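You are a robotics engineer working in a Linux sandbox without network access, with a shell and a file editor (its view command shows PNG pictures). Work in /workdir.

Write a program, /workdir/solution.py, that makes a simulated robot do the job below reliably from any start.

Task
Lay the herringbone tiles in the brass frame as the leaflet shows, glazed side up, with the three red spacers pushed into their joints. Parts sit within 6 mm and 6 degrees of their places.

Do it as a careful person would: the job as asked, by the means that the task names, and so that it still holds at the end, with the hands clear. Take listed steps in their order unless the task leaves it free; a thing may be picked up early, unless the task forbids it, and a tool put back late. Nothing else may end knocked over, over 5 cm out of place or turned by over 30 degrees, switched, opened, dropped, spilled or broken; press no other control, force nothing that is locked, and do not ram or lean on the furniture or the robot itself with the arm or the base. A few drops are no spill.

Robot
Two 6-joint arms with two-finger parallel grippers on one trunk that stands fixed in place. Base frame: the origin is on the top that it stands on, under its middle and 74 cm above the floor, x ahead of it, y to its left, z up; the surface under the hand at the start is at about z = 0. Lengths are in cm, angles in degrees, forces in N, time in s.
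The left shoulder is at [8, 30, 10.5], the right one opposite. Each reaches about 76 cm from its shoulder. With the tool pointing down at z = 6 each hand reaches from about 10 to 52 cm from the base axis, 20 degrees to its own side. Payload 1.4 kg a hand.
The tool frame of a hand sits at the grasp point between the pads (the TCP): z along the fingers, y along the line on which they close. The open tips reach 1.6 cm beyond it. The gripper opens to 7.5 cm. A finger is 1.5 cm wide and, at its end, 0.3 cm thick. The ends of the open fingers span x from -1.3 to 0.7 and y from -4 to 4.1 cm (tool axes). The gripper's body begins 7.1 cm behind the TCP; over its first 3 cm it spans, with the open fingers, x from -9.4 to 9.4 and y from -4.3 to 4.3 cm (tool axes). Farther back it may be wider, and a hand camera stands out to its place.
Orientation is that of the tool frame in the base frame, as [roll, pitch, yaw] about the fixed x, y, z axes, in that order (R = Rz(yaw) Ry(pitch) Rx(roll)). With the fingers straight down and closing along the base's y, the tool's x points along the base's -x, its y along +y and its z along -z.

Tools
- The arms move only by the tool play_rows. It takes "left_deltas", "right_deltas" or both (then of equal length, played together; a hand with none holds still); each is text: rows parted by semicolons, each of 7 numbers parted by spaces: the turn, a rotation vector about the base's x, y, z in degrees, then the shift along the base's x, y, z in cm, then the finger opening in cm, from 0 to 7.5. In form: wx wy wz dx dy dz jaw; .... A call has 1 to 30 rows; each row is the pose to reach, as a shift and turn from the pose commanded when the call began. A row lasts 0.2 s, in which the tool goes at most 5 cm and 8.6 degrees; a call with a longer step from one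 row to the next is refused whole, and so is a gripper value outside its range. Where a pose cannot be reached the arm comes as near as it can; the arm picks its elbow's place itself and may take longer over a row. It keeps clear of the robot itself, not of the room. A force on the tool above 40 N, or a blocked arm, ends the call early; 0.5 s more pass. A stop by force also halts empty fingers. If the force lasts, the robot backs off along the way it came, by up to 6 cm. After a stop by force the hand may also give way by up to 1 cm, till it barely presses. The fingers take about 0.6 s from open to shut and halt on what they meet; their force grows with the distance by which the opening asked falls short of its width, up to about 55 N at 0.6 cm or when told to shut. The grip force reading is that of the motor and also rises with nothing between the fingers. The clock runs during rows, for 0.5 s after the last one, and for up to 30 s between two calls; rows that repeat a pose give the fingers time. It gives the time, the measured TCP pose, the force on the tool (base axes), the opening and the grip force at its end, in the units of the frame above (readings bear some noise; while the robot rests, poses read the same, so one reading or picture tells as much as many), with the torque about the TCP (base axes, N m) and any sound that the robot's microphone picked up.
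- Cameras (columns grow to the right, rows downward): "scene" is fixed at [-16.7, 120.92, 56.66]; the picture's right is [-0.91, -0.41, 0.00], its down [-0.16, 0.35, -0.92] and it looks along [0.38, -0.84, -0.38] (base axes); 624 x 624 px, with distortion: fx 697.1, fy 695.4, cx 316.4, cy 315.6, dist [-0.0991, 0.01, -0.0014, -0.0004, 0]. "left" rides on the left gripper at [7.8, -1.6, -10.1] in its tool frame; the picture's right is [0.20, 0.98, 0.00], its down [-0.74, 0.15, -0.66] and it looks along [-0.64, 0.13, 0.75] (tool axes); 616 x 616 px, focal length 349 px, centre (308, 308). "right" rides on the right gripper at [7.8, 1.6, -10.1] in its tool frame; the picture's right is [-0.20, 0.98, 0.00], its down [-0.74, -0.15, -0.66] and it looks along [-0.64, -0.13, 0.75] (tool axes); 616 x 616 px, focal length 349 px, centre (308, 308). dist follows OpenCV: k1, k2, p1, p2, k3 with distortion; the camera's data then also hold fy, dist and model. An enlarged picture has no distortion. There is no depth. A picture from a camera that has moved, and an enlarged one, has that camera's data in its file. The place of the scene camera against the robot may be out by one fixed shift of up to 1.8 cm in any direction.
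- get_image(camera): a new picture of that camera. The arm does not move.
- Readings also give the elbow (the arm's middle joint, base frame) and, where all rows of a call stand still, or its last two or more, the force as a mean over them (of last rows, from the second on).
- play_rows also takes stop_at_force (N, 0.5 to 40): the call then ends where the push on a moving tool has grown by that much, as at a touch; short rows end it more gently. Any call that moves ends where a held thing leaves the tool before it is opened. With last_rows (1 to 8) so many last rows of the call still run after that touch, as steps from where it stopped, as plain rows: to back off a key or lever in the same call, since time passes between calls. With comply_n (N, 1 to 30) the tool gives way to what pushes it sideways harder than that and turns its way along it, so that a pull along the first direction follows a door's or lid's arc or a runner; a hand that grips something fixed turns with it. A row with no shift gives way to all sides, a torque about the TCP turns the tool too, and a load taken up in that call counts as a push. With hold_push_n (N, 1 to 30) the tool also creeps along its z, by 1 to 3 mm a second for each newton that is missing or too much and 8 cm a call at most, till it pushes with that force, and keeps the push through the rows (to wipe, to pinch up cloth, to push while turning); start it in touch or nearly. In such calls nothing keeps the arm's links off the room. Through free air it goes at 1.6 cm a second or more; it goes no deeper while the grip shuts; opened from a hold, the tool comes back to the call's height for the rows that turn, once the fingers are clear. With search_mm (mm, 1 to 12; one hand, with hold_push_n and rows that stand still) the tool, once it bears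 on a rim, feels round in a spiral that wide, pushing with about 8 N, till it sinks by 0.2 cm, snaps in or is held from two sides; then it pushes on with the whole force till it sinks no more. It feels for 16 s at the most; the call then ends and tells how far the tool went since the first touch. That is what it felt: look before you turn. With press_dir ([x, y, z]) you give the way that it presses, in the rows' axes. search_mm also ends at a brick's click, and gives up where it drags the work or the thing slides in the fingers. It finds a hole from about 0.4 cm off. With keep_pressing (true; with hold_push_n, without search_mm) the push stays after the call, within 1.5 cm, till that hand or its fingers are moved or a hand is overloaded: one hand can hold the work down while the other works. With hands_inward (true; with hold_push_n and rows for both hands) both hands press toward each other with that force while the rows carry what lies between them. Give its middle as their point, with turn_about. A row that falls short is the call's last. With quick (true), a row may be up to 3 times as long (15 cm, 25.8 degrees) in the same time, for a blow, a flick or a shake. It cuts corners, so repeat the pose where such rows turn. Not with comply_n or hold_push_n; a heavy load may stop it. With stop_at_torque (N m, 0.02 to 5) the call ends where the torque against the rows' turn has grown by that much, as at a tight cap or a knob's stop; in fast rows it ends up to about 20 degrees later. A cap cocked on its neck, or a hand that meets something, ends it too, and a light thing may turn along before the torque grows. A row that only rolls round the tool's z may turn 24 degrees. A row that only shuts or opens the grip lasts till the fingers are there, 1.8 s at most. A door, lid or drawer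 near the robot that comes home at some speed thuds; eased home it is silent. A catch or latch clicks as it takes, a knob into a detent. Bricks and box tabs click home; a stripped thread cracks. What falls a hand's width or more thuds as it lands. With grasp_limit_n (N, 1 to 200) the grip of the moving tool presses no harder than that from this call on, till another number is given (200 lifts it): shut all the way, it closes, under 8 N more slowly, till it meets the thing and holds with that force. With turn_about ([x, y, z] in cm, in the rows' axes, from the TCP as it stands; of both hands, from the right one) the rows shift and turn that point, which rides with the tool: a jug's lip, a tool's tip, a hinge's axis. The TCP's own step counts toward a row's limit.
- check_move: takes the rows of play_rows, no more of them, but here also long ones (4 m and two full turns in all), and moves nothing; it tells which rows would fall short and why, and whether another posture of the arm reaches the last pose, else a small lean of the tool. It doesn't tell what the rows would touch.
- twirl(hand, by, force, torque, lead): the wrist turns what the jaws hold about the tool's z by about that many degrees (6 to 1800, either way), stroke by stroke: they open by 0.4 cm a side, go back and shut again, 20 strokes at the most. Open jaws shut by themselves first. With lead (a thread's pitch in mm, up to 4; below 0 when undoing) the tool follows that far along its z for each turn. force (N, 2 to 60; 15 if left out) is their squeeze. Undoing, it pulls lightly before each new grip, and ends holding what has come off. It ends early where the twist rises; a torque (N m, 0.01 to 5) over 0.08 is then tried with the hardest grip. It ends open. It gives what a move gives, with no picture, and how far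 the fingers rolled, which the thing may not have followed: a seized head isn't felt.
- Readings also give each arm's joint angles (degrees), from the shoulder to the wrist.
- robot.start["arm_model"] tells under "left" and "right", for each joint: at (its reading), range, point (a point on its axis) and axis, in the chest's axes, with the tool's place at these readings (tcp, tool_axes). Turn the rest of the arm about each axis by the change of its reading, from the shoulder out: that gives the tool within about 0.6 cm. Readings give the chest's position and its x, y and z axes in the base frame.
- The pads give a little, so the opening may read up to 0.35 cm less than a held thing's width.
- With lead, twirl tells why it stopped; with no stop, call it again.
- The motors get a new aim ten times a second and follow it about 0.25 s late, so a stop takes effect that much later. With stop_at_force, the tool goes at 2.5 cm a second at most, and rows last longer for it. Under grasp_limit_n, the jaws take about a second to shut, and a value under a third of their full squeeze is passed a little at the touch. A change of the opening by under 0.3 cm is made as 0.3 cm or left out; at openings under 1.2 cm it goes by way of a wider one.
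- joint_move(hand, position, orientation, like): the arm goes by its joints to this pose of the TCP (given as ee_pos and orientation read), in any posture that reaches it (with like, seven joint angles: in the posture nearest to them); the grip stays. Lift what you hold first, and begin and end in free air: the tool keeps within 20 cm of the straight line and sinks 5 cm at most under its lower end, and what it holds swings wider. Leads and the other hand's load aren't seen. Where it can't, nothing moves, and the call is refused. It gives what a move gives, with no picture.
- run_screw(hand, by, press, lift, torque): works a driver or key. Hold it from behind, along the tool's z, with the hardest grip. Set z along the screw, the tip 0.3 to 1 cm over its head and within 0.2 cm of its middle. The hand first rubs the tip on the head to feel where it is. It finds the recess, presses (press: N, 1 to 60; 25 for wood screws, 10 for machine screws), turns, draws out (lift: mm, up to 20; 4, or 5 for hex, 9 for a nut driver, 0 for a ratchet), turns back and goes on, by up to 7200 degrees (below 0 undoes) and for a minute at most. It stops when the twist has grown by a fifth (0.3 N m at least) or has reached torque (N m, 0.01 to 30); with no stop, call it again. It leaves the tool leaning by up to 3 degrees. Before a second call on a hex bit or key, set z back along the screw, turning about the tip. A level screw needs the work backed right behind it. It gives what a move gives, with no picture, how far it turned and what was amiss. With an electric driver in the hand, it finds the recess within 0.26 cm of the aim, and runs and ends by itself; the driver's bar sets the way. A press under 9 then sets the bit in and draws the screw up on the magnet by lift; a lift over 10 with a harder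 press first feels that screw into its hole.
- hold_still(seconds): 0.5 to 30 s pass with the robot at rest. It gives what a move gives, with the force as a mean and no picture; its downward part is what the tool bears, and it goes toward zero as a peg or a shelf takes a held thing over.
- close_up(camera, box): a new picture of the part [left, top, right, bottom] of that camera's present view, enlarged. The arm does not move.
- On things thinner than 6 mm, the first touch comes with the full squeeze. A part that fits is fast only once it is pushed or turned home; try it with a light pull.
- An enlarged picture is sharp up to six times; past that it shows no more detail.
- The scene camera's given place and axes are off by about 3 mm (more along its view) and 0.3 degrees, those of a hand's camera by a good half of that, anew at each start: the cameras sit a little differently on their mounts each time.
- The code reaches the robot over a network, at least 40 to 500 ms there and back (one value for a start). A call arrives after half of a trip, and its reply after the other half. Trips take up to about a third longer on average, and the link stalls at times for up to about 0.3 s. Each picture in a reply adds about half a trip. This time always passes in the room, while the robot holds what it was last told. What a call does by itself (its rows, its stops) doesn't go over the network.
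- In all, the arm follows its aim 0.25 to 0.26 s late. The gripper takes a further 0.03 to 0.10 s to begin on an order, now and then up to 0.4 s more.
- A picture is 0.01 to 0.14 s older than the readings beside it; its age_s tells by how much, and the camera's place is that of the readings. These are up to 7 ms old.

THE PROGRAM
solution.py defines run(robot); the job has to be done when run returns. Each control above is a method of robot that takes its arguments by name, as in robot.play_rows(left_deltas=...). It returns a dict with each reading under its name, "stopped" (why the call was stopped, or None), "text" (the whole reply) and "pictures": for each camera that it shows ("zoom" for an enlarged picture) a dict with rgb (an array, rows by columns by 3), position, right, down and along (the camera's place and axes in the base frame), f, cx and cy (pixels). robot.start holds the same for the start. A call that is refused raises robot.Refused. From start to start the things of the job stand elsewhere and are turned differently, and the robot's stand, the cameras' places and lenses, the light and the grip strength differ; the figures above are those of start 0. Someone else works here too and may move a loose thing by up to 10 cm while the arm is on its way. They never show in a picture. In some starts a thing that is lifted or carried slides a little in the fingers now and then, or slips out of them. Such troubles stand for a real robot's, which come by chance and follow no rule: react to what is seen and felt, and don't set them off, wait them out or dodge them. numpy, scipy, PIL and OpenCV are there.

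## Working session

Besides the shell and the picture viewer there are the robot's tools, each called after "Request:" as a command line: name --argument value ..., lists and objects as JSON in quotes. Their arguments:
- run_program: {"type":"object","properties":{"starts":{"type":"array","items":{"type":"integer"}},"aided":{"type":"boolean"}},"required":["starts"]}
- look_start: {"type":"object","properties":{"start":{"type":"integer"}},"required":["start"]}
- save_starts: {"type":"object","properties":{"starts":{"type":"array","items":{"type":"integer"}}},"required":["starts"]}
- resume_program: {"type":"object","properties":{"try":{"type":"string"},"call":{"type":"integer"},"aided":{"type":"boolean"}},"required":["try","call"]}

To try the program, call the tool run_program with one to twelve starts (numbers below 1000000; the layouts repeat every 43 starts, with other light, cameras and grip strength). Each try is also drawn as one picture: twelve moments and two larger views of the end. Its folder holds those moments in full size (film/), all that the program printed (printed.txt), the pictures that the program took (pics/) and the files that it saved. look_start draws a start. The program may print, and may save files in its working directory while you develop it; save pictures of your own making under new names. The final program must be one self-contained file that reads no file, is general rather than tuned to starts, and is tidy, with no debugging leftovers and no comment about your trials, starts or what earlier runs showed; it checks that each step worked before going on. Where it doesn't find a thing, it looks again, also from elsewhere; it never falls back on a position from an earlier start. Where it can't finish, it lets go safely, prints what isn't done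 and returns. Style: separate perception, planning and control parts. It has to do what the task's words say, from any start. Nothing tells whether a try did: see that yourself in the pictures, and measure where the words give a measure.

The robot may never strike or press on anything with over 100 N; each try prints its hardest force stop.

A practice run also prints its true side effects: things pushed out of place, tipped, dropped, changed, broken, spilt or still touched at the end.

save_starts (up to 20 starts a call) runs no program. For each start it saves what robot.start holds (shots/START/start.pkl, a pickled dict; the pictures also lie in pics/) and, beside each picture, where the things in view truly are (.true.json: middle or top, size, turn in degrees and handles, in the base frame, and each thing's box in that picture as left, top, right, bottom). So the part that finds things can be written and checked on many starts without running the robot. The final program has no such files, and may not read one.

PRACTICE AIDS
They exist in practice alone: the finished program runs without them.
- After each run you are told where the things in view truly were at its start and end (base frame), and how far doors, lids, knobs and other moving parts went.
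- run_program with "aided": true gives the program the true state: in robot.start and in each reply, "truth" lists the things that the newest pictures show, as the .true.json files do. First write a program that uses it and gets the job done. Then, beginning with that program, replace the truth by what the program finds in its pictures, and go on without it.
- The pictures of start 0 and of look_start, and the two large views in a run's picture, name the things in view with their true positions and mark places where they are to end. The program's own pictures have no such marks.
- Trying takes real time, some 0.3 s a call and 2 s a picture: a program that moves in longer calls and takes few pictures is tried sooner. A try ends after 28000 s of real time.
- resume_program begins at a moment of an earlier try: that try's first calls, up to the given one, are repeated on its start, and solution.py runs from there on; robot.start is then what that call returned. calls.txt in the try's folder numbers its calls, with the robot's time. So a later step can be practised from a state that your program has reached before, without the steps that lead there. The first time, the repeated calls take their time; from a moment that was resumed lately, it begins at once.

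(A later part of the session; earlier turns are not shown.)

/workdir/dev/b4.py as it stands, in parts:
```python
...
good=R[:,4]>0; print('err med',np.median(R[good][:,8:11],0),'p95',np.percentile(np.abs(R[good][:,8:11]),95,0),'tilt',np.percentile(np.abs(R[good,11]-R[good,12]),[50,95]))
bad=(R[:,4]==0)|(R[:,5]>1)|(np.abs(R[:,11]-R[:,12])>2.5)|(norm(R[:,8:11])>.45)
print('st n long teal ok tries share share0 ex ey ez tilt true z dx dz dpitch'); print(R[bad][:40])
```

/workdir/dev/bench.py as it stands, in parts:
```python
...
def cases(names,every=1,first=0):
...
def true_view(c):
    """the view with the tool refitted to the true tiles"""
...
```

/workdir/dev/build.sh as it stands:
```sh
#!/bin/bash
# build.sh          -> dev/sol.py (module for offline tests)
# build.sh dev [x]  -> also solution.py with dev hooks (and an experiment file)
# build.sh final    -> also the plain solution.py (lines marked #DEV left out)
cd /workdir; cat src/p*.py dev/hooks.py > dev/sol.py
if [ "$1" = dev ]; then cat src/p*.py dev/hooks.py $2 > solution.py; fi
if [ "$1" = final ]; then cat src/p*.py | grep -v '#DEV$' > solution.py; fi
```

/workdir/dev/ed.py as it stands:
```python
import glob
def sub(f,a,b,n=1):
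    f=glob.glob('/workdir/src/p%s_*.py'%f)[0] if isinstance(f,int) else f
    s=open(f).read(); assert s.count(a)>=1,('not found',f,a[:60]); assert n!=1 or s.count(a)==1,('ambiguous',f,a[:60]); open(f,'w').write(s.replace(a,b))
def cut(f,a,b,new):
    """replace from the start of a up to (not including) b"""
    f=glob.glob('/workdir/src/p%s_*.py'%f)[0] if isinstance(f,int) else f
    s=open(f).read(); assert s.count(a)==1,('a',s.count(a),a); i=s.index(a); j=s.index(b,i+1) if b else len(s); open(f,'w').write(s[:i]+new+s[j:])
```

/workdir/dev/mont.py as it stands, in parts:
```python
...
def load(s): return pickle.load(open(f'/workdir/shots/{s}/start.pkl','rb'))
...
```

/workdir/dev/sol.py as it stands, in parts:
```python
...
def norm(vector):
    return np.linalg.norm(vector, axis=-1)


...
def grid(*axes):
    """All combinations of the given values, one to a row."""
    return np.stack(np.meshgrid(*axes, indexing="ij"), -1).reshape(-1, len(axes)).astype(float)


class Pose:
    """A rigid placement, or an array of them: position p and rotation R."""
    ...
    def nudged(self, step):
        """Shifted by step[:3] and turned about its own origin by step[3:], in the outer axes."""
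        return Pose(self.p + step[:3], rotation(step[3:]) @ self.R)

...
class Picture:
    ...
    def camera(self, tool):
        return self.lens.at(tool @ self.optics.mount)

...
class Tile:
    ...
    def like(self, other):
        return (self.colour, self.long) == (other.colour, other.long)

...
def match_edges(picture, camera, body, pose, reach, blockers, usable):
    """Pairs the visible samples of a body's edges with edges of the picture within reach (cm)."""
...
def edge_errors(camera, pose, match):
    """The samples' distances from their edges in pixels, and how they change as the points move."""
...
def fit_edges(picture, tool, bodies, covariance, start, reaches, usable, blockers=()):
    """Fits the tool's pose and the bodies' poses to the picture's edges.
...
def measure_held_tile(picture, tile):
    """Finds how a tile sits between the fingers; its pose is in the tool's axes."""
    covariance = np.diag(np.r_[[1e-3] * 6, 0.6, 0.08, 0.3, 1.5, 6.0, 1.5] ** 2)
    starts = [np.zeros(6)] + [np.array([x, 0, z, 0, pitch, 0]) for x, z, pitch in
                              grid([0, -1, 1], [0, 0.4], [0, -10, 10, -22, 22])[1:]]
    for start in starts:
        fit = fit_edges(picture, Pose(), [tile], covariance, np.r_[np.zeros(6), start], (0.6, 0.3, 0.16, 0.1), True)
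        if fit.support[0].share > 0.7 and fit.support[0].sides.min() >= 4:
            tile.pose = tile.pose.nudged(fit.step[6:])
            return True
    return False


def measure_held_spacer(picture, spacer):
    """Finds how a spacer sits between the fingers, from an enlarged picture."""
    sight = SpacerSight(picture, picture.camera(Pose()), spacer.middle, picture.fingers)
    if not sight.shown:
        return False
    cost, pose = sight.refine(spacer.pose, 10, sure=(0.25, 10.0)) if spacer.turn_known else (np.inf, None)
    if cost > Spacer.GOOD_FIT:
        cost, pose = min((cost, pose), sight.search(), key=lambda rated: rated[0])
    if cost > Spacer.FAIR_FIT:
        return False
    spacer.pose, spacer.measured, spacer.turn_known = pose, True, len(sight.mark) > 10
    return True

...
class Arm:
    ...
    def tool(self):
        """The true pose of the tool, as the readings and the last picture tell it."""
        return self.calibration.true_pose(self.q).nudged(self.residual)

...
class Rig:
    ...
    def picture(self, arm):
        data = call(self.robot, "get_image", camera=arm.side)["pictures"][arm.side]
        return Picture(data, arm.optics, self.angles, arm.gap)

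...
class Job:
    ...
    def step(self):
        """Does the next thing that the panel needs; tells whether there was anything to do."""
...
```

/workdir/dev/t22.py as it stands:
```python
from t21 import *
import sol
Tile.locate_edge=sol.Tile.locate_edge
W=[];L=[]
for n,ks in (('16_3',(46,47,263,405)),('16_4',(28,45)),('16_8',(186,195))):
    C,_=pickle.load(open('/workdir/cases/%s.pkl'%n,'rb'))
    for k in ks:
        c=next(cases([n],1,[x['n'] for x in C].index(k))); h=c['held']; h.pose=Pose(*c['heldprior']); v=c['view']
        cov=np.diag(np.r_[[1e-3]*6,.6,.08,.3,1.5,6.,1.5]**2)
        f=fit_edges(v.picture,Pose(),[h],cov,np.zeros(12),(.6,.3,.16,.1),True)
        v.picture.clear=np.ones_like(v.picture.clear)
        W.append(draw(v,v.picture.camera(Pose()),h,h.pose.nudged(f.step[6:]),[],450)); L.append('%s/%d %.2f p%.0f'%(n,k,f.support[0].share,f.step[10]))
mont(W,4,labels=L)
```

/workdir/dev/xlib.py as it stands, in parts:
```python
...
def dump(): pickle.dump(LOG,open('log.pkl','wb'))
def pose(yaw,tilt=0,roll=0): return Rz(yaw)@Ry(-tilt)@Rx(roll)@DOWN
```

View /workdir/dev/m.png

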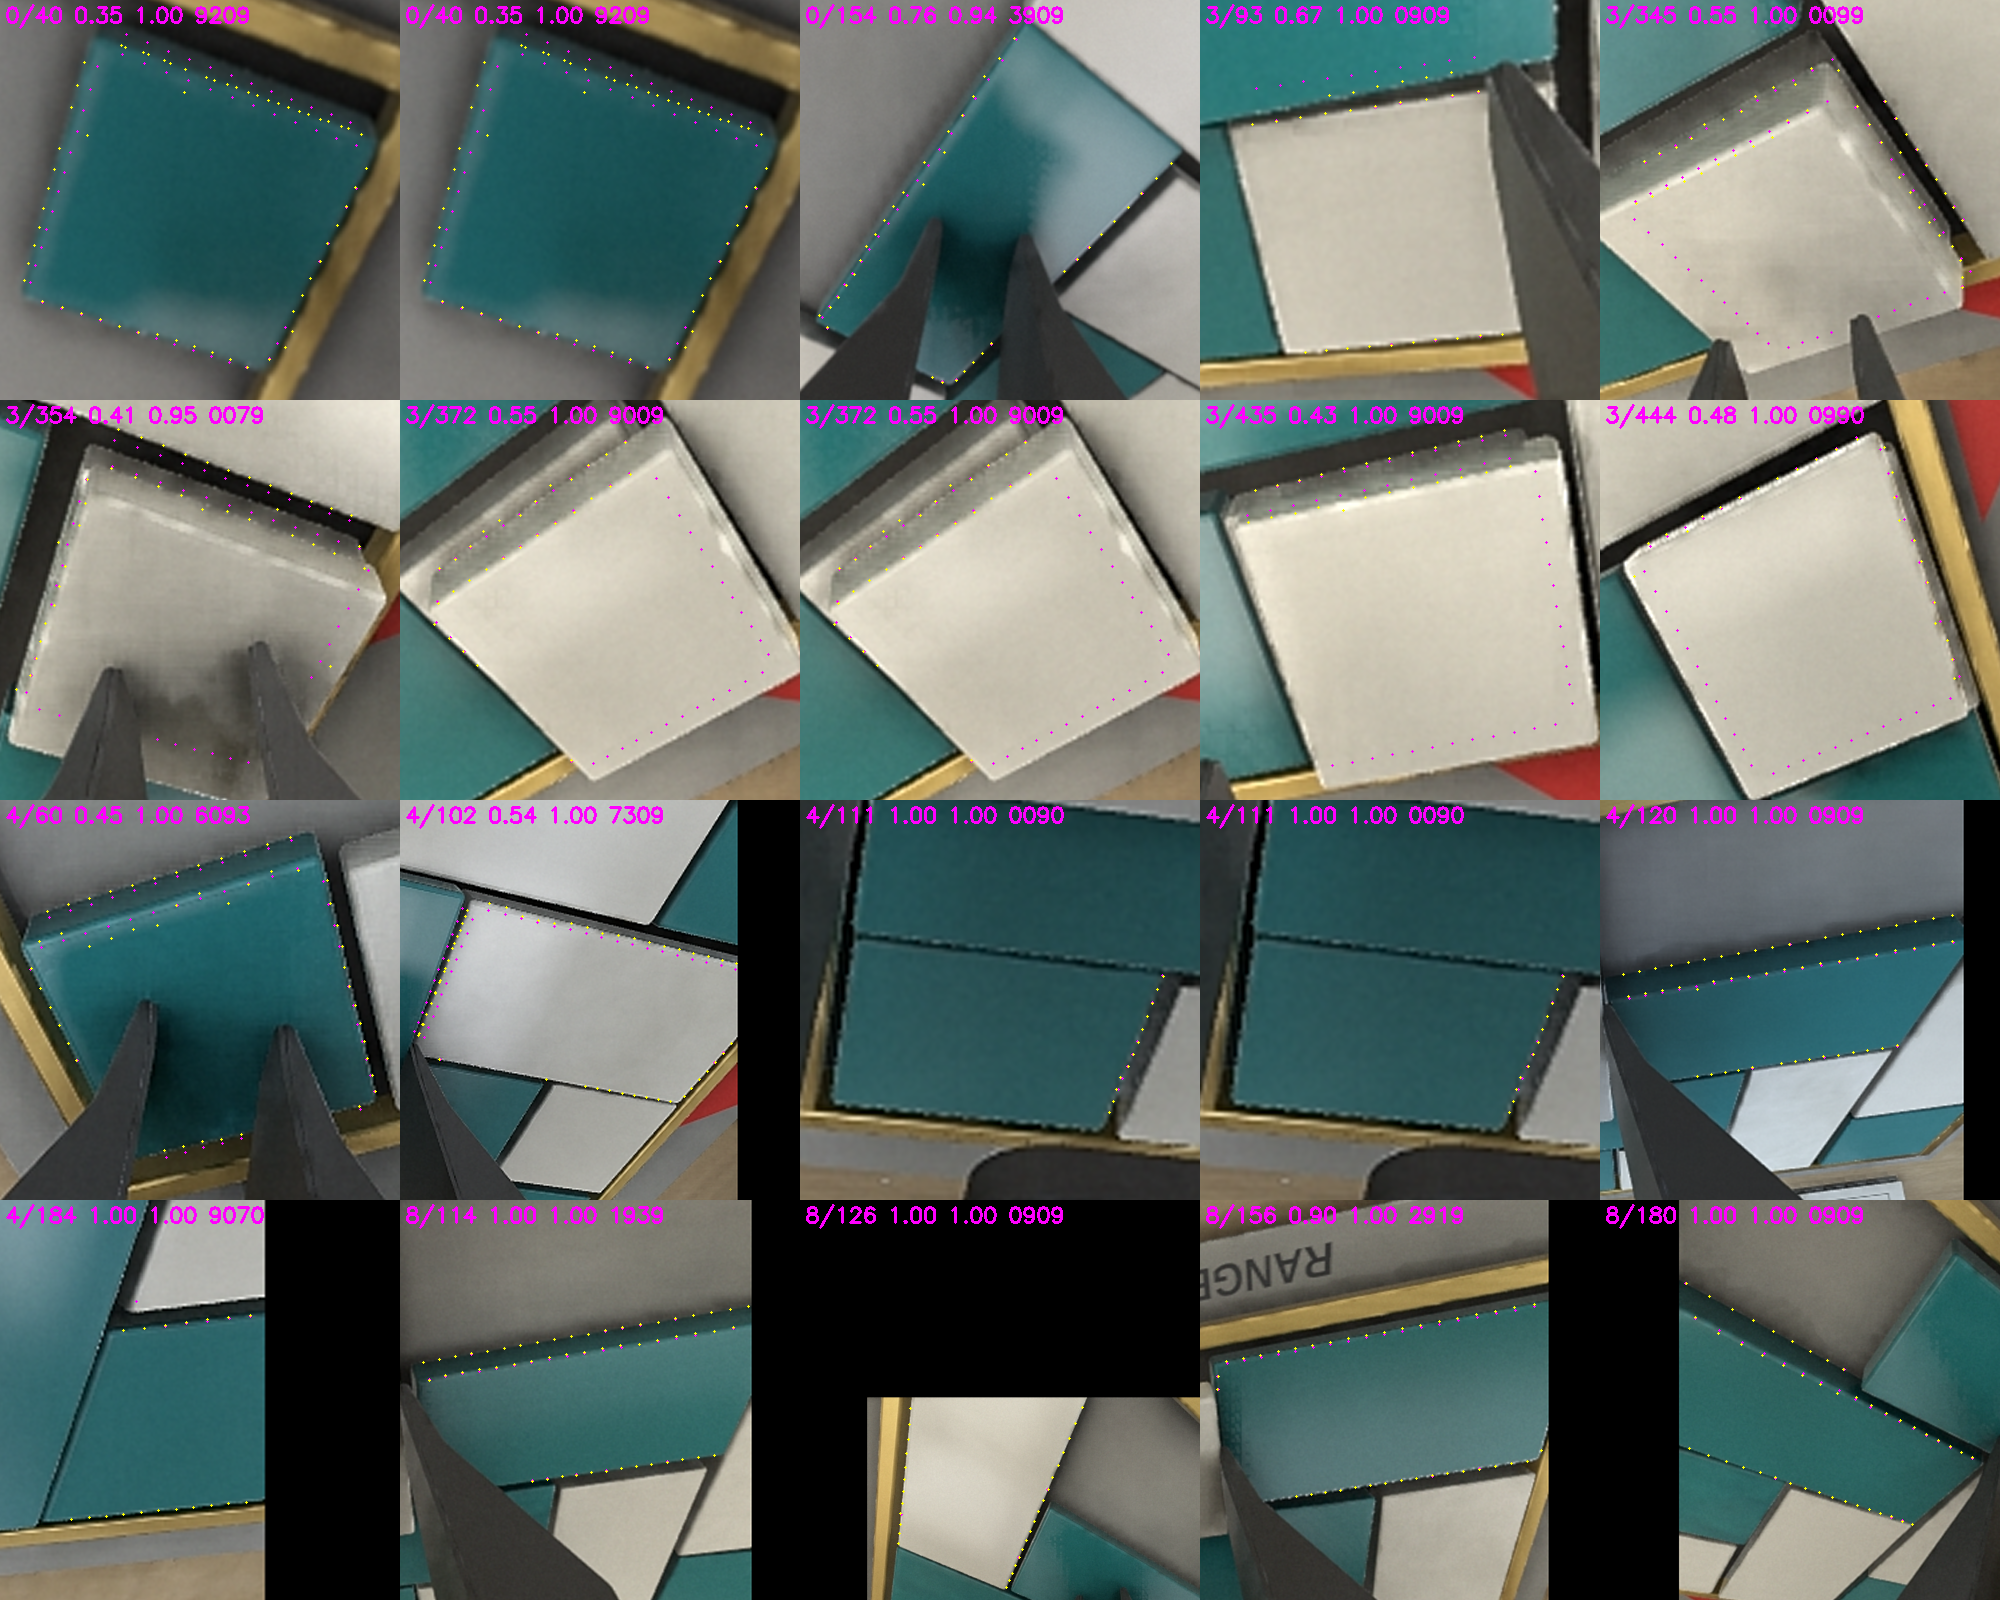

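```bash
cd /workdir/dev; export OMP_NUM_THREADS=1; sed -i '/^Tile.locate_edge/d' t22.py; sed -i '/^variant(/d' t21.py; python t22.py && echo ok
```

```text
ok
```

View /workdir/dev/m.png

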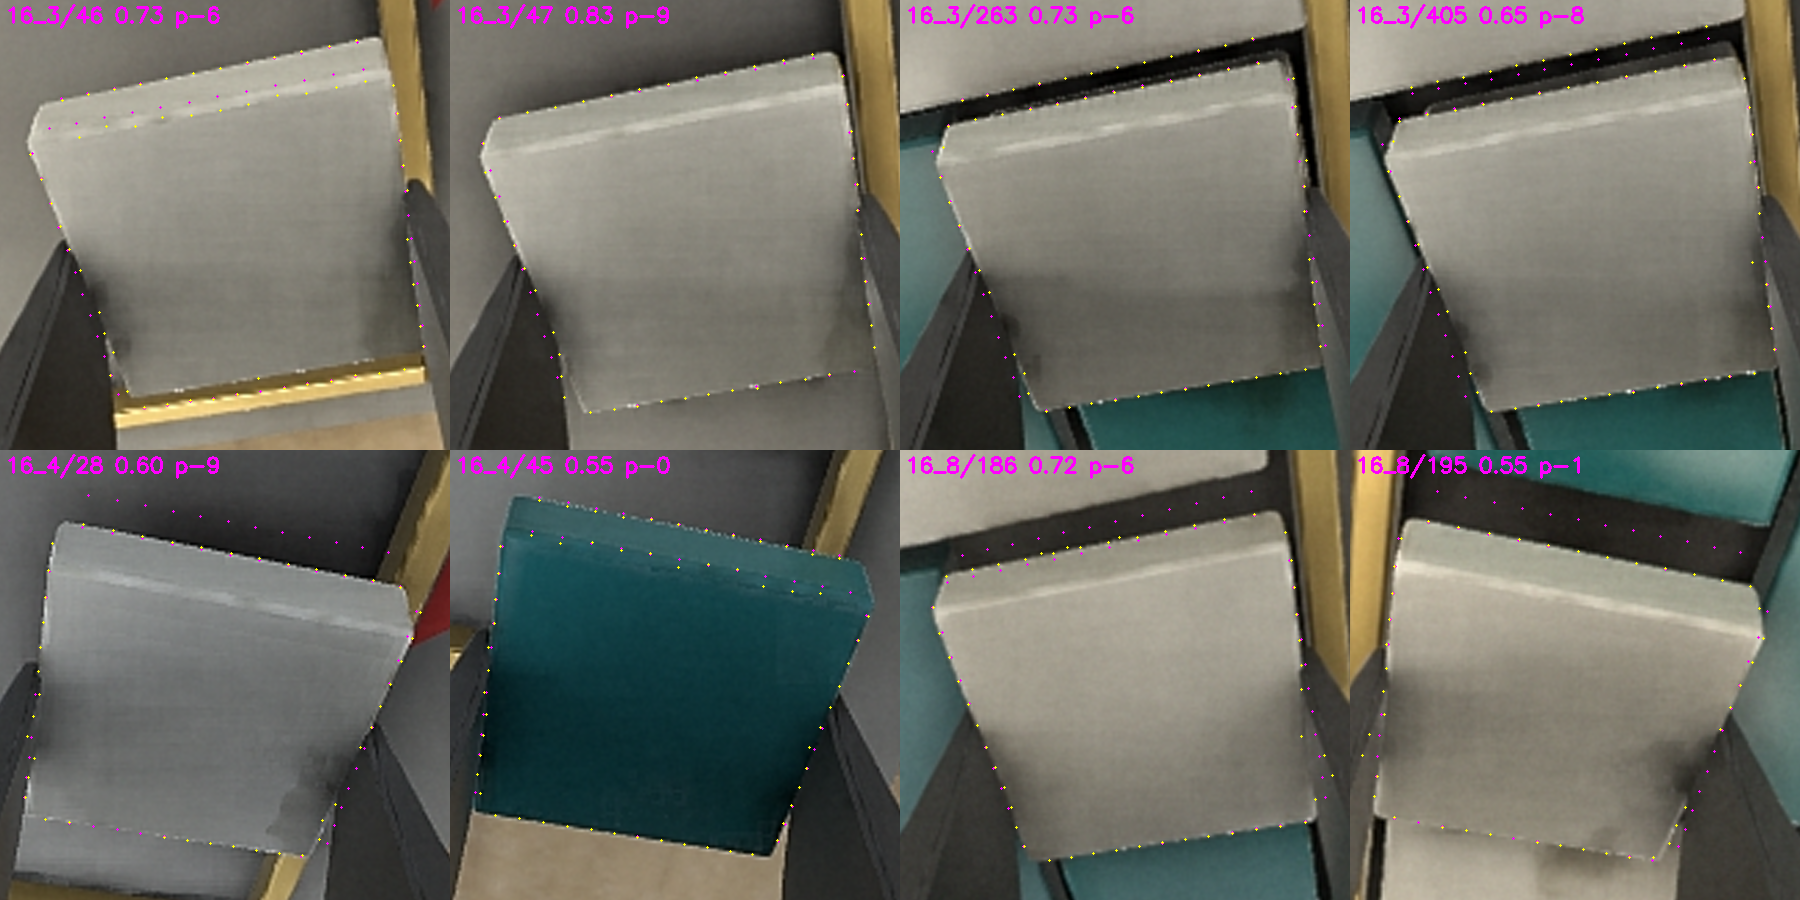

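```bash
cd /workdir/dev; export OMP_NUM_THREADS=1; cat > e4.py <<'E'
from ed import *
cut(5,'''    starts = [np.zeros(6)] + [np.array([x, 0, z''','''def measure_held_spacer''','''    best_share, best_step = 0.68, None
    for (pitch, z, x), reaches in itertools.product(grid([0, -10, 10, -22, 22], [0, 0.4], [0, -0.4, 0.4, -1, 1]),
                                                    ((0.19, 0.19, 0.1), (0.6, 0.3, 0.16, 0.1))):
        fit = fit_edges(picture, Pose(), [tile], covariance, np.r_[np.zeros(6), x, 0, z, 0, pitch, 0], reaches, True)
        share = fit.support[0].share * (fit.support[0].sides.min() >= 4) - abs(fit.step[10]) / 200
        if share > best_share:
            best_share, best_step = share, fit.step[6:]
        if best_share > 0.82:
            break
    if best_step is not None:
        tile.pose = tile.pose.nudged(best_step)
    return best_step is not None


''')
E
python e4.py; ./build.sh; sed -i 's/bad=(R\[:,4\]==0)|(R\[:,5\]>1)|/print("tries",np.percentile(R[:,5],[50,80,90,95,99]))\nbad=(R[:,4]==0)|/' b4.py; time python b4.py
```

```text
379 ok 1.0 first 0.7730870712401056 share p5 [0.77 0.85 0.92]
err med [ 0.01 -0.01 -0.06] p95 [0.17 0.1  0.21] tilt [0.42 1.39]
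tries [  1.    2.   48.8 100.  100. ]
st n long teal ok tries share share0 ex ey ez tilt true z dx dz dpitch
[[  3.    46.     0.     0.     1.     4.     0.88   0.78  -0.05  -0.12  -0.45   0.8    1.     7.64  -0.03   0.05  -0.37]
 [  3.   306.     0.     0.     1.    25.     0.87   0.82   0.45  -0.07  -0.26   9.15   0.     3.46   0.58  -0.21  -9.15]
 [  3.   397.     0.     0.     1.     1.     0.96   0.96  -0.07  -0.1    0.05   2.76   0.     7.16  -0.1    0.     3.22]
 [  3.   399.     0.     0.     1.    43.     0.85   0.77  -0.09  -0.07   0.05   0.67   4.     3.86   0.01  -0.02  -0.4 ]
 [  3.   400.     0.     0.     1.     1.     0.91   0.91  -0.05  -0.04   0.07   0.82   4.     8.26  -0.03   0.01  -0.63]
 [  3.   492.     1.     1.     1.     1.     0.96   0.96  -0.16  -0.43  -1.45   1.34   3.     6.78  -0.06   0.03  -0.25]
 [  3.   493.     1.     1.     1.     1.     0.97   0.97  -0.14  -0.42  -1.49   0.59   3.     6.82   0.01  -0.02   0.11]
 [  3.   494.     1.     1.     1.     1.     0.97   0.97   0.13  -0.35  -0.33   1.62   2.     5.07  -0.01  -0.03  -0.12]
 [  3.   511.     0.     0.     1.     2.     0.87   0.81   0.23  -0.05  -0.49   9.36   9.     3.51  -0.32   0.03   8.68]
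 [  8.    49.     0.     1.     1.   100.     0.53   0.73   0.3   -0.09  -0.07   5.75   1.     3.85   0.33  -0.14  -5.67]]
real	1m37.424s
user	1m35.640s
sys	0m1.234s
```

```bash
cd /workdir/dev; export OMP_NUM_THREADS=1; python - <<'E'
from ed import *
sub(5,'- abs(fit.step[10]) / 200','- min(abs(fit.step[10]) / 50, 0.12)')
sub(5,'best_share > 0.82','best_share > 0.78')
sub(5,'best_share, best_step = 0.68, None','best_share, best_step = 0.62, None')
E
./build.sh; time python b4.py
```

```text
379 ok 1.0 first 0.8258575197889182 share p5 [0.79 0.84 0.91]
err med [ 0.01 -0.01 -0.05] p95 [0.18 0.1  0.2 ] tilt [0.44 1.48]
tries [  1.    1.    5.4  65.3 100. ]
st n long teal ok tries share share0 ex ey ez tilt true z dx dz dpitch
[[  3.    46.     0.     0.     1.     4.     0.88   0.78  -0.05  -0.12  -0.45   0.8    1.     7.64  -0.03   0.05  -0.37]
 [  3.   397.     0.     0.     1.     1.     0.96   0.96  -0.07  -0.1    0.05   2.76   0.     7.16  -0.1    0.     3.22]
 [  3.   399.     0.     0.     1.     3.     0.79   0.77  -0.09  -0.07   0.06   0.66   4.     3.86   0.01  -0.01  -0.4 ]
 [  3.   400.     0.     0.     1.     1.     0.91   0.91  -0.05  -0.04   0.07   0.82   4.     8.26  -0.03   0.01  -0.63]
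 [  3.   492.     1.     1.     1.     1.     0.96   0.96  -0.16  -0.43  -1.45   1.34   3.     6.78  -0.06   0.03  -0.25]
 [  3.   493.     1.     1.     1.     1.     0.97   0.97  -0.14  -0.42  -1.49   0.59   3.     6.82   0.01  -0.02   0.11]
 [  3.   494.     1.     1.     1.     1.     0.97   0.97   0.13  -0.35  -0.33   1.62   2.     5.07  -0.01  -0.03  -0.12]
 [  3.   511.     0.     0.     1.     1.     0.81   0.81   0.47  -0.07  -0.52   1.83   9.     3.58   0.01   0.01  -0.46]
 [  8.   156.     0.     0.     1.    30.     0.81   0.82   0.37  -0.05  -0.2    0.52   9.     4.03   0.07  -0.09   0.43]]
real	1m14.479s
user	1m13.573s
sys	0m0.776s
```

```bash
cd /workdir/dev; export OMP_NUM_THREADS=1; cat > b5.py <<'E'
from bench import *
import sol
cov=np.diag(np.r_[[1e-3]*6,.6,.08,.3,1.5,6.,1.5]**2); OUT=[]
for n in sys.argv[1:]:
    for i,c in enumerate(cases([n])):
        h=c['held']
        if not isinstance(h,Tile) or (h.long and i%3): continue
        v,_=true_view(c); h.pose=Pose(*c['heldprior']); cam=v.picture.camera(Pose())
        T=[t for t in c['tiles'] if t.like(h)]; t=min(T,key=lambda t:norm(t.pose.p-(v.tool@h.pose).p)); C=[]
        usable=np.ones(v.picture.raw.shape[:2],np.uint8)
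        for (x,z,p),reaches in itertools.product([(0,0,0),(.4,-.15,-9),(-.4,.15,9),(0,0,-9),(0,0,9)],((.19,.19,.1),(.6,.3,.16,.1))):
            f=fit_edges(v.picture,Pose(),[h],cov,np.r_[np.zeros(6),x,0,z,0,p,0],reaches,True); pose=h.pose.nudged(f.step[6:])
            m=match_edges(v.picture,cam,h,pose,.1,[],usable); e=edge_errors(cam,pose,m)[0]
            C.append(dict(ok=abs((v.tool@pose).tilt-t.tilt)<3,share=f.support[0].share,step=f.step[6:],e=e,found=m.found,slack=m.slack,side=m.side))
        OUT.append((c['run'][1],c['n'],C))
pickle.dump(OUT,open('b5_%s.pkl'%sys.argv[1],'wb'))
E
(python b5.py 16_0 16_4 16_8 & python b5.py 16_3; wait); cat > b5r.py <<'E'
import pickle,glob,numpy as np
np.set_printoptions(precision=2,suppress=True,linewidth=200)
O=[o for f in glob.glob('b5_*.pkl') for o in pickle.load(open(f,'rb'))]
S={'share':lambda c:c['share']}
for w in (.4,.7,1.):
    S['soft%.1f'%w]=lambda c,w=w:np.mean(c['found']/(1+(c['e']/(w+c['slack']*20))**2))
    S['outline%.1f'%w]=lambda c,w=w:np.mean((c['found']/(1+(c['e']/w)**2))[c['slack']==0])
S['outl share']=lambda c:np.mean((c['found']&(abs(c['e'])<1))[c['slack']==0])
for k,s in S.items():
    M=[(max(s(c) for c in C if c['ok'])-max(s(c) for c in C if not c['ok']),st,n) for st,n,C in O if any(c['ok'] for c in C) and not all(c['ok'] for c in C)]
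    M.sort(); print('%-11s'%k,len(M),np.percentile([m[0] for m in M],[5,25,50]),[(round(float(m[0]),2),m[1],m[2]) for m in M[:6]], 'good level',np.percentile([max(s(c) for c in C if c['ok']) for _,_,C in O if any(c['ok'] for c in C)],[1,10,50]))
E
python b5r.py
```

```text
share       229 [0.04 0.18 0.27] [(-0.05, 3, 306), (-0.03, 3, 307), (-0.01, 3, 506), (0.0, 3, 311), (0.0, 3, 433), (0.02, 3, 275)] good level [0.74 0.81 0.93]
soft0.4     229 [-0.01  0.08  0.15] [(-0.12, 3, 306), (-0.08, 3, 311), (-0.06, 3, 297), (-0.05, 3, 511), (-0.04, 3, 307), (-0.04, 3, 276)] good level [0.45 0.55 0.62]
outline0.4  229 [-0.09  0.05  0.12] [(-0.17, 3, 297), (-0.13, 3, 431), (-0.12, 3, 432), (-0.11, 3, 425), (-0.11, 3, 298), (-0.1, 3, 296)] good level [0.44 0.6  0.68]
soft0.7     229 [0.01 0.1  0.16] [(-0.11, 3, 306), (-0.06, 3, 311), (-0.05, 3, 511), (-0.04, 3, 307), (-0.03, 3, 297), (-0.02, 3, 276)] good level [0.56 0.66 0.72]
outline0.7  229 [-0.07  0.07  0.12] [(-0.16, 3, 297), (-0.11, 3, 431), (-0.11, 3, 298), (-0.1, 3, 289), (-0.1, 3, 290), (-0.09, 3, 296)] good level [0.57 0.71 0.79]
soft1.0     229 [0.02 0.11 0.17] [(-0.1, 3, 306), (-0.06, 3, 311), (-0.05, 3, 307), (-0.04, 3, 511), (-0.03, 3, 47), (-0.02, 0, 50)] good level [0.62 0.71 0.78]
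outline1.0  229 [-0.05  0.07  0.11] [(-0.15, 3, 297), (-0.1, 3, 298), (-0.1, 3, 290), (-0.09, 3, 431), (-0.09, 3, 289), (-0.09, 3, 282)] good level [0.63 0.77 0.85]
outl share  229 [-0.04  0.08  0.15] [(-0.12, 3, 431), (-0.1, 3, 297), (-0.1, 3, 296), (-0.1, 3, 298), (-0.1, 3, 307), (-0.08, 3, 289)] good level [0.69 0.79 0.9 ]
```

```bash
cd /workdir/dev; export OMP_NUM_THREADS=1; python - <<'E'
from ed import *
cut(5,'''    best_share, best_step = 0.62, None''','''    if best_step is not None:''','''    starts = np.vstack([[[0, 0, 0], [0.4, -0.15, -9], [-0.4, 0.15, 9]], grid([0, -1, 1], [0, 0.5], [-10, 10, -22, 22, 0])])
    best_share, best_step = 0.65, None
    for k, ((x, z, pitch), reaches) in enumerate(itertools.product(starts, ((0.19, 0.19, 0.1), (0.6, 0.3, 0.16, 0.1)))):
        fit = fit_edges(picture, Pose(), [tile], covariance, np.r_[np.zeros(6), x, 0, z, 0, pitch, 0], reaches, True)
        share = fit.support[0].share * (fit.support[0].sides.min() >= 4) - 0.055 * (abs(fit.step[10]) > 3)
        if share > best_share:
            best_share, best_step = share, fit.step[6:]
        if best_share > (0.88 if k < 5 else 0.74):
            break
''')
E
./build.sh; time python b4.py; cat rel.py rel2.py | head -60
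```

```text
379 ok 1.0 first 0.6200527704485488 share p5 [0.73 0.83 0.92]
err med [ 0.01 -0.01 -0.05] p95 [0.19 0.1  0.21] tilt [0.44 1.39]
tries [ 1.    6.    6.    6.   21.64]
st n long teal ok tries share share0 ex ey ez tilt true z dx dz dpitch
[[  3.    46.     0.     0.     1.     6.     0.88   0.78  -0.05  -0.12  -0.45   0.8    1.     7.64  -0.03   0.05  -0.37]
 [  3.   397.     0.     0.     1.     1.     0.96   0.96  -0.07  -0.1    0.05   2.76   0.     7.16  -0.1    0.     3.22]
 [  3.   399.     0.     0.     1.     6.     0.75   0.77  -0.1   -0.07   0.07   0.43   4.     3.85   0.    -0.    -0.17]
 [  3.   400.     0.     0.     1.     1.     0.91   0.91  -0.05  -0.04   0.07   0.82   4.     8.26  -0.03   0.01  -0.63]
 [  3.   404.     0.     0.     1.     7.     0.77   0.65   0.2    0.17  -0.51   2.5    1.     7.75   0.26  -0.41  -2.38]
 [  3.   479.     1.     0.     1.     6.     0.84   0.84   0.45  -0.01  -0.32   1.27   0.     3.     0.4   -0.24  -1.61]
 [  3.   492.     1.     1.     1.     1.     0.96   0.96  -0.16  -0.43  -1.45   1.34   3.     6.78  -0.06   0.03  -0.25]
 [  3.   493.     1.     1.     1.     1.     0.97   0.97  -0.14  -0.42  -1.49   0.59   3.     6.82   0.01  -0.02   0.11]
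 [  3.   494.     1.     1.     1.     1.     0.97   0.97   0.13  -0.35  -0.33   1.62   2.     5.07  -0.01  -0.03  -0.12]
 [  3.   511.     0.     0.     1.     6.     0.87   0.81   0.47  -0.07  -0.52   1.83   9.     3.58   0.01   0.01  -0.46]]
"""rel.py run starts...: true movement of tiles when let go, in tool axes"""
from lg import *
from scipy.spatial.transform import Rotation as Rot
for s in sys.argv[2:]:
    st,L=log((int(sys.argv[1]),int(s)))
    pics=[i for i,l in enumerate(L) if l[0]=='get_image' and 'truth' in l[2]]
    for a,b in zip(pics,pics[1:]):
        side=L[a][1]['camera']
        if side=='scene' or b-a>8: continue
        r0=next(l[2] for l in L[a::-1] if 'left_ee_pos' in l[2]); r1=next(l[2] for l in L[b::-1] if 'left_ee_pos' in l[2])
        if not(4.4<r0[side+'_finger_gap']<4.8 and r1[side+'_finger_gap']>4.9 and r0[side+'_ee_pos'][2]<7): continue
        p=np.array(r0[side+'_ee_pos']); R=Rot.from_euler('xyz',r0[side+'_orientation'],degrees=True).as_matrix()
        def near(k,q): return min([t for t in L[k][2]['truth'] if 'spacer' not in t['name']],key=lambda t:np.linalg.norm((np.array(t['centre'])-q)*[1,1,.3]))
        t0=near(a,p); t1=near(b,np.array(t0['centre']))
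        if t0['centre'][2]>3.2: continue
        d=np.array(t1['centre'])-t0['centre']; d[2]=0
        print(s,a,side,t0['name'][:12],t0['centre'],t0['yaw'],t0['tilt'],'->',t1['centre'],t1['yaw'],t1['tilt'],'tool xy',(d@R)[:2])
"""rel2.py run starts: tool's movement (tool axes) when the jaws open from a hold"""
from lg import *
from scipy.spatial.transform import Rotation as Rot
for s in sys.argv[2:]:
    st,L=log((int(sys.argv[1]),int(s))); prev={}; out=[]
    for k,(n,kw,r) in enumerate(L):
        if n!='play_rows' or 'refused' in r: continue
        a='left' if 'left_deltas' in kw else 'right'; rows=kw[a+'_deltas'].split(';'); jaw=float(rows[-1].split()[-1])
        if a in prev and len(rows)==1:
            p=prev[a]; R=Rot.from_euler('xyz',p[a+'_orientation'],degrees=True).as_matrix(); d=(np.array(r[a+'_ee_pos'])-p[a+'_ee_pos'])@R
            if p[a+'_finger_force']>2 and jaw>0 and p[a+'_finger_gap']>1: out.append('%d%s g%.2f>%.2f %s'%(k,a[0],p[a+'_finger_gap'],jaw,d))
        prev[a]=r
    print(s,' | '.join(out))
real	0m58.868s
user	0m57.731s
sys	0m1.076s
```

```bash
cd /workdir/dev; export OMP_NUM_THREADS=1; python - <<'E'
from ed import *
sub(5,'''        share = fit.support[0].share * (fit.support[0].sides.min() >= 4) - 0.055 * (abs(fit.step[10]) > 3)
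''','''        moved = norm(fit.step[6:9]) > 0.2 or abs(fit.step[10]) > 3
        share = fit.support[0].share * (fit.support[0].sides.min() >= 4) - 0.055 * moved
''')
E
./build.sh; grep -h -E "NUDGE|nudged" ../runs/016_start{4,8}/notes.txt | cut -c1-170 | head -30; grep -n -A16 -m3 NUDGE ../runs/016_start8/notes.txt | cut -c1-170 | head -56
```

```text
[94 p33] NUDGE square white tile [-0.41 -0.2   0.    0.01 -0.13 -0.34] [ 0.41  0.2  -0.01 -0.01  0.13  0.34] 0.0
[119 p43] nudged [-0.06  0.03  0.01  0.02 -0.19 -0.22]
[159 p52] NUDGE square teal tile [-0.45 -0.01  0.    0.02 -0.19 -0.8 ] [ 0.45  0.02 -0.   -0.01  0.19  0.77] 0.0
[174 p57] nudged [-0.44 -0.02  0.    0.02 -0.19 -0.53]
[174 p57] NUDGE square teal tile [-0.44 -0.02  0.    0.02 -0.19 -0.53] [ 0.44  0.02 -0.   -0.02  0.19  0.49] 0.0
[190 p62] nudged [-0.44 -0.02  0.    0.02 -0.2  -0.51]
[190 p62] NUDGE square teal tile [-0.44 -0.02  0.    0.02 -0.2  -0.51] [ 0.44  0.02 -0.   -0.02  0.2   0.48] 0.0
[203 p66] nudged [-0.13 -0.02  0.    0.01 -0.2  -0.15]
[479 p129] NUDGE long teal tile [ 0.5  -0.01  0.   -0.26 -0.01 -0.16] [ 0.01 -0.5  -0.   -0.01  0.26  0.09] 0.0
[548 p148] NUDGE long white tile [-0.11 -0.15  0.05  0.06 -0.32 -0.8 ] [ 0.11  0.09 -0.05 -0.06  0.32  1.36] 0.45
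[583 p163] nudged [-0.05 -0.09  0.01  0.07 -0.28 -0.75]
[263 p69] NUDGE square teal tile [ 0.12 -0.22  0.    0.05 -0.18  1.3 ] [-0.12  0.22 -0.   -0.05  0.18 -1.21] 0.4666666666666667
[299 p84] nudged [-0.06  0.34  0.    0.04 -0.17  1.87]
[299 p84] NUDGE square teal tile [-0.06  0.34  0.    0.04 -0.17  1.87] [ 0.06 -0.34 -0.   -0.04  0.17 -1.8 ] 0.4666666666666667
[321 p92] nudged [ 0.01  0.06  0.    0.05 -0.17  2.11]
[425 p116] NUDGE long teal tile [ 0.32  0.1   0.01 -0.2  -0.06  0.07] [ 0.1  -0.27 -0.01 -0.06  0.2   0.05] 0.03942899681914287
[458 p130] nudged [ 0.14 -0.05  0.   -0.16 -0.05  0.29]
[489 p137] NUDGE long teal tile [ 0.38 -0.    0.35 -0.02 -0.92  0.01] [ 0.05 -0.38 -0.35 -0.92  0.02  0.03] 0.1080749719996446
[526 p152] nudged [ 0.1  -0.08  0.   -0.16 -0.05  0.07]
[563 p161] NUDGE long teal tile [ 0.11  0.02  0.13 -1.31  2.46 -1.49] [ 0.09 -0.11 -0.13  2.46  1.32  1.74] 0.0
[584 p168] NUDGE long teal tile [ 0.05 -0.35 -0.05  6.68 -0.06 -0.07] [-0.27 -0.05  0.05 -0.03 -6.68  0.33] 0.4666666666666667
[620 p183] nudged [ 0.09 -0.08  0.   -0.18 -0.06 -0.1 ]
[856 p243] NUDGE long teal tile [ 0.09  0.11  0.04 -0.13  0.02  0.38] [ 0.14 -0.08 -0.04  0.02  0.13 -0.13] 0.16701195194943103
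[882 p253] nudged [ 0.06  0.09  0.01 -0.22 -0.08  0.06]
[882 p253] NUDGE long teal tile [ 0.07 -0.11  0.02 -0.2  -0.08 -1.8 ] [-0.13 -0.01 -0.02 -0.07  0.2   0.9 ] 0.045512296776877875
[917 p268] nudged [ 0.09 -0.14  0.   -0.22 -0.08 -1.7 ]
[917 p268] NUDGE long teal tile [ 0.09 -0.14  0.   -0.22 -0.08 -1.7 ] [-0.13 -0.04 -0.   -0.08  0.22  0.85] 0.04653655462338163
[941 p277] nudged [ 0.07 -0.11  0.   -0.21 -0.09 -1.51]
[941 p277] NUDGE long teal tile [ 0.07 -0.11  0.   -0.21 -0.09 -1.51] [-0.11 -0.02 -0.   -0.09  0.21  0.64] 0.04596684540355228
[956 p282] nudged [ 0.05 -0.11  0.   -0.21 -0.09 -1.5 ]
99:[263 p69] NUDGE square teal tile [ 0.12 -0.22  0.    0.05 -0.18  1.3 ] [-0.12  0.22 -0.   -0.05  0.18 -1.21] 0.4666666666666667
100-[271 p71] slide: down [-0.12 -0.03 -0.13] [ 0.01  0.47 -0.16] [-0.04 -0.17 -0.9 ] [1.  1.2 4.4]
101-[271 p71] slide [-0.12  0.21 -0.   -0.    0.   -1.15] [-0.04 -0.17 -0.9 ] [1.  1.2 4.4] [ 42.3  -12.55   2.31]
102-[273 p72] slide [-0.14  0.22  0.   -0.    0.   -0.  ] [-0.29  0.23 -0.89] [3.4 0.5 4.3] [ 42.33 -12.56   2.3 ]
103-[275 p73] slide [-0.13  0.22  0.   -0.    0.    0.07] [-0.41  0.43 -0.89] [ 0.7 -0.9  4.4] [ 42.32 -12.56   2.3 ]
104-[277 p74] slide [-0.13  0.22  0.   -0.    0.   -0.18] [-0.54  0.58 -0.91] [ 1.4 -1.8  5.5] [ 42.32 -12.55   2.3 ]
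105-[279 p75] slide [-0.15  0.21  0.   -0.    0.   -0.53] [-0.65  0.75 -0.93] [ 2.1 -2.   4.3] [ 42.34 -12.53   2.3 ]
106-[281 p76] slide [-0.15  0.16  0.   -0.    0.   -0.28] [-0.74  0.87 -0.97] [ 1.5 -1.7  3.9] [ 42.34 -12.49   2.3 ]
107-[283 p77] slide [-0.14  0.07  0.   -0.    0.   -0.99] [-0.76  0.81 -0.96] [-2.1 -4.1  3.2] [ 42.33 -12.4    2.3 ]
108-[285 p78] slide [-0.13  0.02  0.   -0.    0.   -0.6 ] [-0.83  0.79 -0.94] [ 2.5 -2.8  3.8] [ 42.33 -12.34   2.3 ]
109-[287 p79] slide [-0.37  0.07  0.   -0.    0.   -0.64] [-0.89  0.72 -0.96] [ 1.9 -1.3  4.2] [ 42.57 -12.39   2.3 ]
110-[289 p80] slide [ 0.04 -0.32  0.   -0.    0.   -1.44] [-0.97  0.43 -0.96] [ 1.5 -0.7  4.1] [ 42.15 -12.     2.3 ]
111-[291 p81] slide [ 0.05 -0.35  0.   -0.    0.   -2.25] [-0.93  0.17 -0.97] [6.5 1.9 4.4] [ 42.15 -11.97   2.3 ]
112-[293 p82] slide [ 0.07 -0.34  0.   -0.    0.   -1.95] [-0.87 -0.06 -0.95] [2.6 0.6 3.2] [ 42.13 -11.98   2.3 ]
113-[299 p84] nudged [-0.06  0.34  0.    0.04 -0.17  1.87]
114-[299 p84] STEP 8
115:[299 p84] NUDGE square teal tile [-0.06  0.34  0.    0.04 -0.17  1.87] [ 0.06 -0.34 -0.   -0.04  0.17 -1.8 ] 0.4666666666666667
116-[309 p87] slide: down [-0.06 -0.01 -0.16] [-0.17  0.45 -0.21] [-0.03 -0.08 -0.86] [2.2 0.7 4.6]
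117-[309 p87] slide [ 0.06 -0.3   0.   -0.    0.   -1.87] [-0.03 -0.08 -0.86] [2.2 0.7 4.6] [ 42.14 -12.02   2.3 ]
118-[311 p88] slide [ 0.03 -0.24  0.   -0.    0.   -1.81] [ 0.01 -0.63 -0.85] [1.4 1.6 3.7] [ 42.17 -12.08   2.3 ]
119-[313 p89] slide [ 0.03 -0.22  0.   -0.    0.   -1.08] [ 0.   -0.8  -0.85] [-0.2  1.1  3.6] [ 42.17 -12.1    2.3 ]
120-[315 p90] slide [-0.03 -0.19  0.   -0.    0.   -1.39] [-0.01 -1.   -0.86] [1.  1.4 3.7] [ 42.22 -12.13   2.31]
121-[317 p91] slide [-0.04 -0.05  0.   -0.    0.   -0.81] [-0.12 -1.   -0.89] [0.3 2.7 3.8] [ 42.24 -12.27   2.3 ]
122-[321 p92] nudged [ 0.01  0.06  0.    0.05 -0.17  2.11]
123-[321 p92] STEP 9
124-[325 p93] plan long white tile [11.15 -4.79  1.13] 0 left 16.0 5.8 1.58 True [34.58  2.98  2.83] 1.6
125-[332 p94] pick: down [-0.   -0.1   0.16] [-0.16 -0.33  0.04] [-0.9 -1.4  0.4]
126-[333 p94] pick: shut [-0.01 -0.15  0.11] [-0.21 -0.15  0.18] 4.71
127-[337 p95] held True [-0.19  0.03  1.03] [ 24.55   0.43 178.25] residual [ 0.08  0.06 -0.03 -0.09 -0.23 -0.02]
128-[339 p96] held True [-0.19  0.03  1.03] [ 24.52   0.37 178.24] residual [ 0.03 -0.08 -0.06 -0.11 -0.21 -0.3 ]
129-[339 p96] lay: align 3.85 [-0.11  0.16 -0.37] [0.11 0.32 0.15] [ 0.25 -0.08 -0.03]
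130-[343 p97] held True [-0.18  0.03  1.03] [ 24.55   0.28 178.24] residual [ 0.06 -0.   -0.08 -0.07 -0.2  -0.24]
131-[343 p97] lay: align 3.85 [-0.   -0.07  0.12] [-0.11 -0.11 -0.17] [ 0.21 -0.07  0.35]
--
170:[425 p116] NUDGE long teal tile [ 0.32  0.1   0.01 -0.2  -0.06  0.07] [ 0.1  -0.27 -0.01 -0.06  0.2   0.05] 0.03942899681914287
171-[432 p118] slide: down [-0.1  -0.05 -0.05] [-0.25  0.05 -0.26] [ 0.04 -0.01 -0.64] [1.6 2.5 3.9]
172-[432 p118] slide [ 0.09 -0.31 -0.   -0.    0.   -0.13] [ 0.04 -0.01 -0.64] [1.6 2.5 3.9] [31.92 -4.36  2.34]
173-[434 p119] slide [ 0.1  -0.36 -0.   -0.    0.    0.  ] [ 0.2  -0.6  -0.65] [0.5 2.2 3.1] [31.91 -4.31  2.32]
174-[436 p120] slide [ 0.05 -0.32 -0.   -0.    0.   -0.3 ] [ 0.27 -0.85 -0.67] [0.6 3.1 3.3] [31.96 -4.35  2.32]
175-[438 p121] slide [ 0.05 -0.26 -0.   -0.    0.   -0.28] [ 0.27 -1.06 -0.69] [0.6 2.3 3.5] [31.96 -4.41  2.32]
176-[440 p122] slide [ 0.03 -0.24 -0.    0.   -0.   -0.02] [ 0.19 -1.07 -0.69] [0.  1.6 3.1] [31.98 -4.42  2.41]
177-[442 p123] slide [ 0.02 -0.13 -0.    0.   -0.    0.26] [ 0.12 -1.   -0.7 ] [1.7 2.3 2.1] [31.99 -4.54  2.46]
178-[444 p124] slide [ 0.03 -0.12 -0.    0.   -0.    0.15] [ 0.14 -1.09 -0.68] [0.4 2.7 4.5] [31.98 -4.55  2.47]
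179-[446 p125] slide [-0.1  -0.1  -0.   -0.   -0.   -1.95] [ 0.14 -1.15 -0.67] [0.5 2.8 3.3] [32.1  -4.57  2.33]
180-[448 p126] slide [ 0.02 -0.07 -0.    0.   -0.    0.15] [-0.02 -1.06 -0.7 ] [0.1 1.9 2.9] [32.   -4.6   2.43]
181-[450 p127] slide [-0.02 -0.13 -0.   -0.    0.    0.02] [-0.01 -1.1  -0.68] [0.1 2.3 3.2] [32.04 -4.53  2.32]
182-[452 p128] slide [-0.02 -0.14 -0.   -0.    0.   -0.08] [-0.04 -1.18 -0.69] [0.3 3.  3.5] [32.04 -4.53  2.31]
183-[454 p129] slide [ 0.03 -0.06 -0.    0.   -0.    0.35] [-0.09 -1.17 -0.7 ] [0.9 3.5 3.2] [31.99 -4.61  2.47]
184-[458 p130] nudged [ 0.14 -0.05  0.   -0.16 -0.05  0.29]
185-[458 p130] STEP 13
186-[462 p131] plan long teal tile [30.52 32.43  1.12] 0 left 0.0 6.4 0.03 True [26.94  0.42  3.04] 0.0
```

```bash
cd /workdir/dev; export OMP_NUM_THREADS=1; grep -E "SETBACK|NUDGE|PLACED|STAGED|PUT" ../runs/016_start0/notes.txt | cut -c1-140 | awk 'NR>8' | uniq -f2 | head -50
```

```text
[101 p39] NUDGE square teal tile [ 0.1  -0.48  0.01  0.04 -0.11 -0.44] [-0.1   0.48 -0.01 -0.04  0.11  0.44] 0.6
[108 p42] SETBACK the square teal tile doesn't show under the fingers
[109 p42] NUDGE square teal tile [ 0.14 -0.49  0.    0.04 -0.1  -0.5 ] [-0.14  0.49 -0.   -0.03  0.1   0.5 ] 0.6
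[113 p44] SETBACK the square teal tile doesn't show under the fingers
[153 p54] PLACED square white tile [ 0.05  0.01  0.01  0.05 -0.13  0.31]
[177 p60] PLACED square teal tile [ 0.12  0.03  0.01  0.05 -0.14  1.  ]
[218 p69] PLACED long white tile [ 0.11 -0.18  0.01  0.05 -0.16 -0.39]
[240 p75] PLACED long teal tile [-0.05 -0.05  0.   -0.16 -0.04  0.16]
[291 p86] PLACED long white tile [-0.1  -0.39  0.01  0.04 -0.17  0.4 ]
[291 p86] NUDGE long white tile [-0.1  -0.39  0.01  0.04 -0.17  0.4 ] [ 0.16  0.35 -0.01 -0.04  0.17 -0.79] 0.0
[328 p101] NUDGE long white tile [-0.02 -0.27  0.    0.01 -0.18  0.3 ] [ 0.07  0.23 -0.   -0.01  0.18 -0.66] 0.0
[402 p125] PLACED long teal tile [ 0.12 -0.02  0.   -0.19 -0.02 -0.19]
[402 p125] NUDGE long white tile [-0.06 -0.18  0.05  0.   -0.26  0.39] [ 0.12  0.18 -0.05 -0.    0.26 -1.09] 0.0
[445 p138] PLACED long white tile [ 0.03 -0.07  0.25  2.05 -0.53  0.99]
[445 p138] NUDGE long teal tile [ 0.79  0.04  0.   -0.22 -0.   -0.93] [ 0.06 -0.8  -0.    0.    0.22  0.82] 0.0
[455 p142] SETBACK the long teal tile doesn't show under the fingers
[456 p142] NUDGE long teal tile [ 0.39 -0.28 -0.02  7.43 -0.55 -1.48] [-0.26 -0.37  0.02 -0.54 -7.43  1.36] 0.3847679220708309
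[460 p144] SETBACK the long teal tile doesn't show under the fingers
[461 p144] NUDGE long teal tile [ 0.37 -0.04  0.01 -0.2  -0.03 -1.04] [-0.02 -0.34 -0.01 -0.02  0.2   0.92] 0.25
[478 p150] NUDGE long teal tile [ 0.48  0.08  0.21 -1.1   0.58 -0.86] [ 0.1  -0.43 -0.21  0.58  1.1   0.73] 0.25
[495 p156] NUDGE long teal tile [ 0.53  0.08  0.25 -0.26  1.09 -1.34] [ 0.1  -0.48 -0.25  1.1   0.26  1.21] 0.25
[519 p165] SETBACK the long teal tile doesn't show where it was
[519 p165] NUDGE long white tile [ 0.08 -0.16  0.05  0.01 -0.25 -0.17] [-0.07  0.07 -0.05  0.    0.25 -2.56] 0.0
[554 p180] NUDGE long teal tile [ 0.15 -0.03  0.16 -0.28  0.49 -1.22] [ 0.   -0.23 -0.16  0.49  0.28  2.37] 0.15226127910475207
[556 p181] SETBACK the long teal tile doesn't show where it was
[556 p181] NUDGE long teal tile [ 0.08 -0.31  0.16  8.78  3.12 -2.67] [-0.28 -0.15 -0.16  3.23 -8.74  3.81] 0.7166666666666667
[565 p185] SETBACK the long teal tile doesn't show where it was
[604 p199] STAGED spacer [11.82 -8.03  0.97] 0.99
[606 p200] SETBACK there is no way to take the long teal tile
[668 p228] SETBACK the long teal tile doesn't show where it was
[695 p240] SETBACK no clear way for the left arm
[708 p245] SETBACK no clear way for the right arm
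```

```bash
cd /workdir/dev; export OMP_NUM_THREADS=1; grep -n -B3 -A3 "no clear way" ../runs/016_start0/notes.txt | cut -c1-170 | head -30; tail -3 ../runs/016_start0/notes.txt
```

```text
341-[692 p239] STEP 77
342-[695 p240] search [-3.33 13.    1.  ] left 319
343-[695 p240] STEP 78
344:[695 p240] SETBACK no clear way for the left arm
345-[695 p240] STEP 79
346-[695 p240] search [ -4.85 -15.23   1.  ] None 297
347-[695 p240] STEP 80
--
359-[708 p245] STEP 86
360-[708 p245] search [ 13.2 -39.6   1. ] None 252
361-[708 p245] STEP 87
362:[708 p245] SETBACK no clear way for the right arm
363-[708 p245] STEP 88
364-[708 p245] search [ 56.25 -41.25   1.  ] None 235
365-[708 p245] STEP 89
366:[708 p245] SETBACK no clear way for the right arm
367-[708 p245] STEP 90
368-[708 p245] search [ -5.73 -37.09   1.  ] None 217
369-[708 p245] STEP 91
--
371-[708 p245] STEP 92
372-[708 p245] search [ 61.93 -49.07   1.  ] None 192
373-[708 p245] STEP 93
374:[708 p245] SETBACK no clear way for the right arm
375-[708 p245] STEP 94
376:[708 p245] SETBACK no clear way for the right arm
377-[708 p245] STEP 95
378:[708 p245] SETBACK no clear way for the right arm
379-[708 p245] STEP 96
380-[708 p245] search [ -5. -46.   1.] None 155
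[708 p245] search [  2.5  -66.83   1.  ] None 76
[708 p245] STEP 104
[708 p245] SETBACK no clear way for the right arm
```

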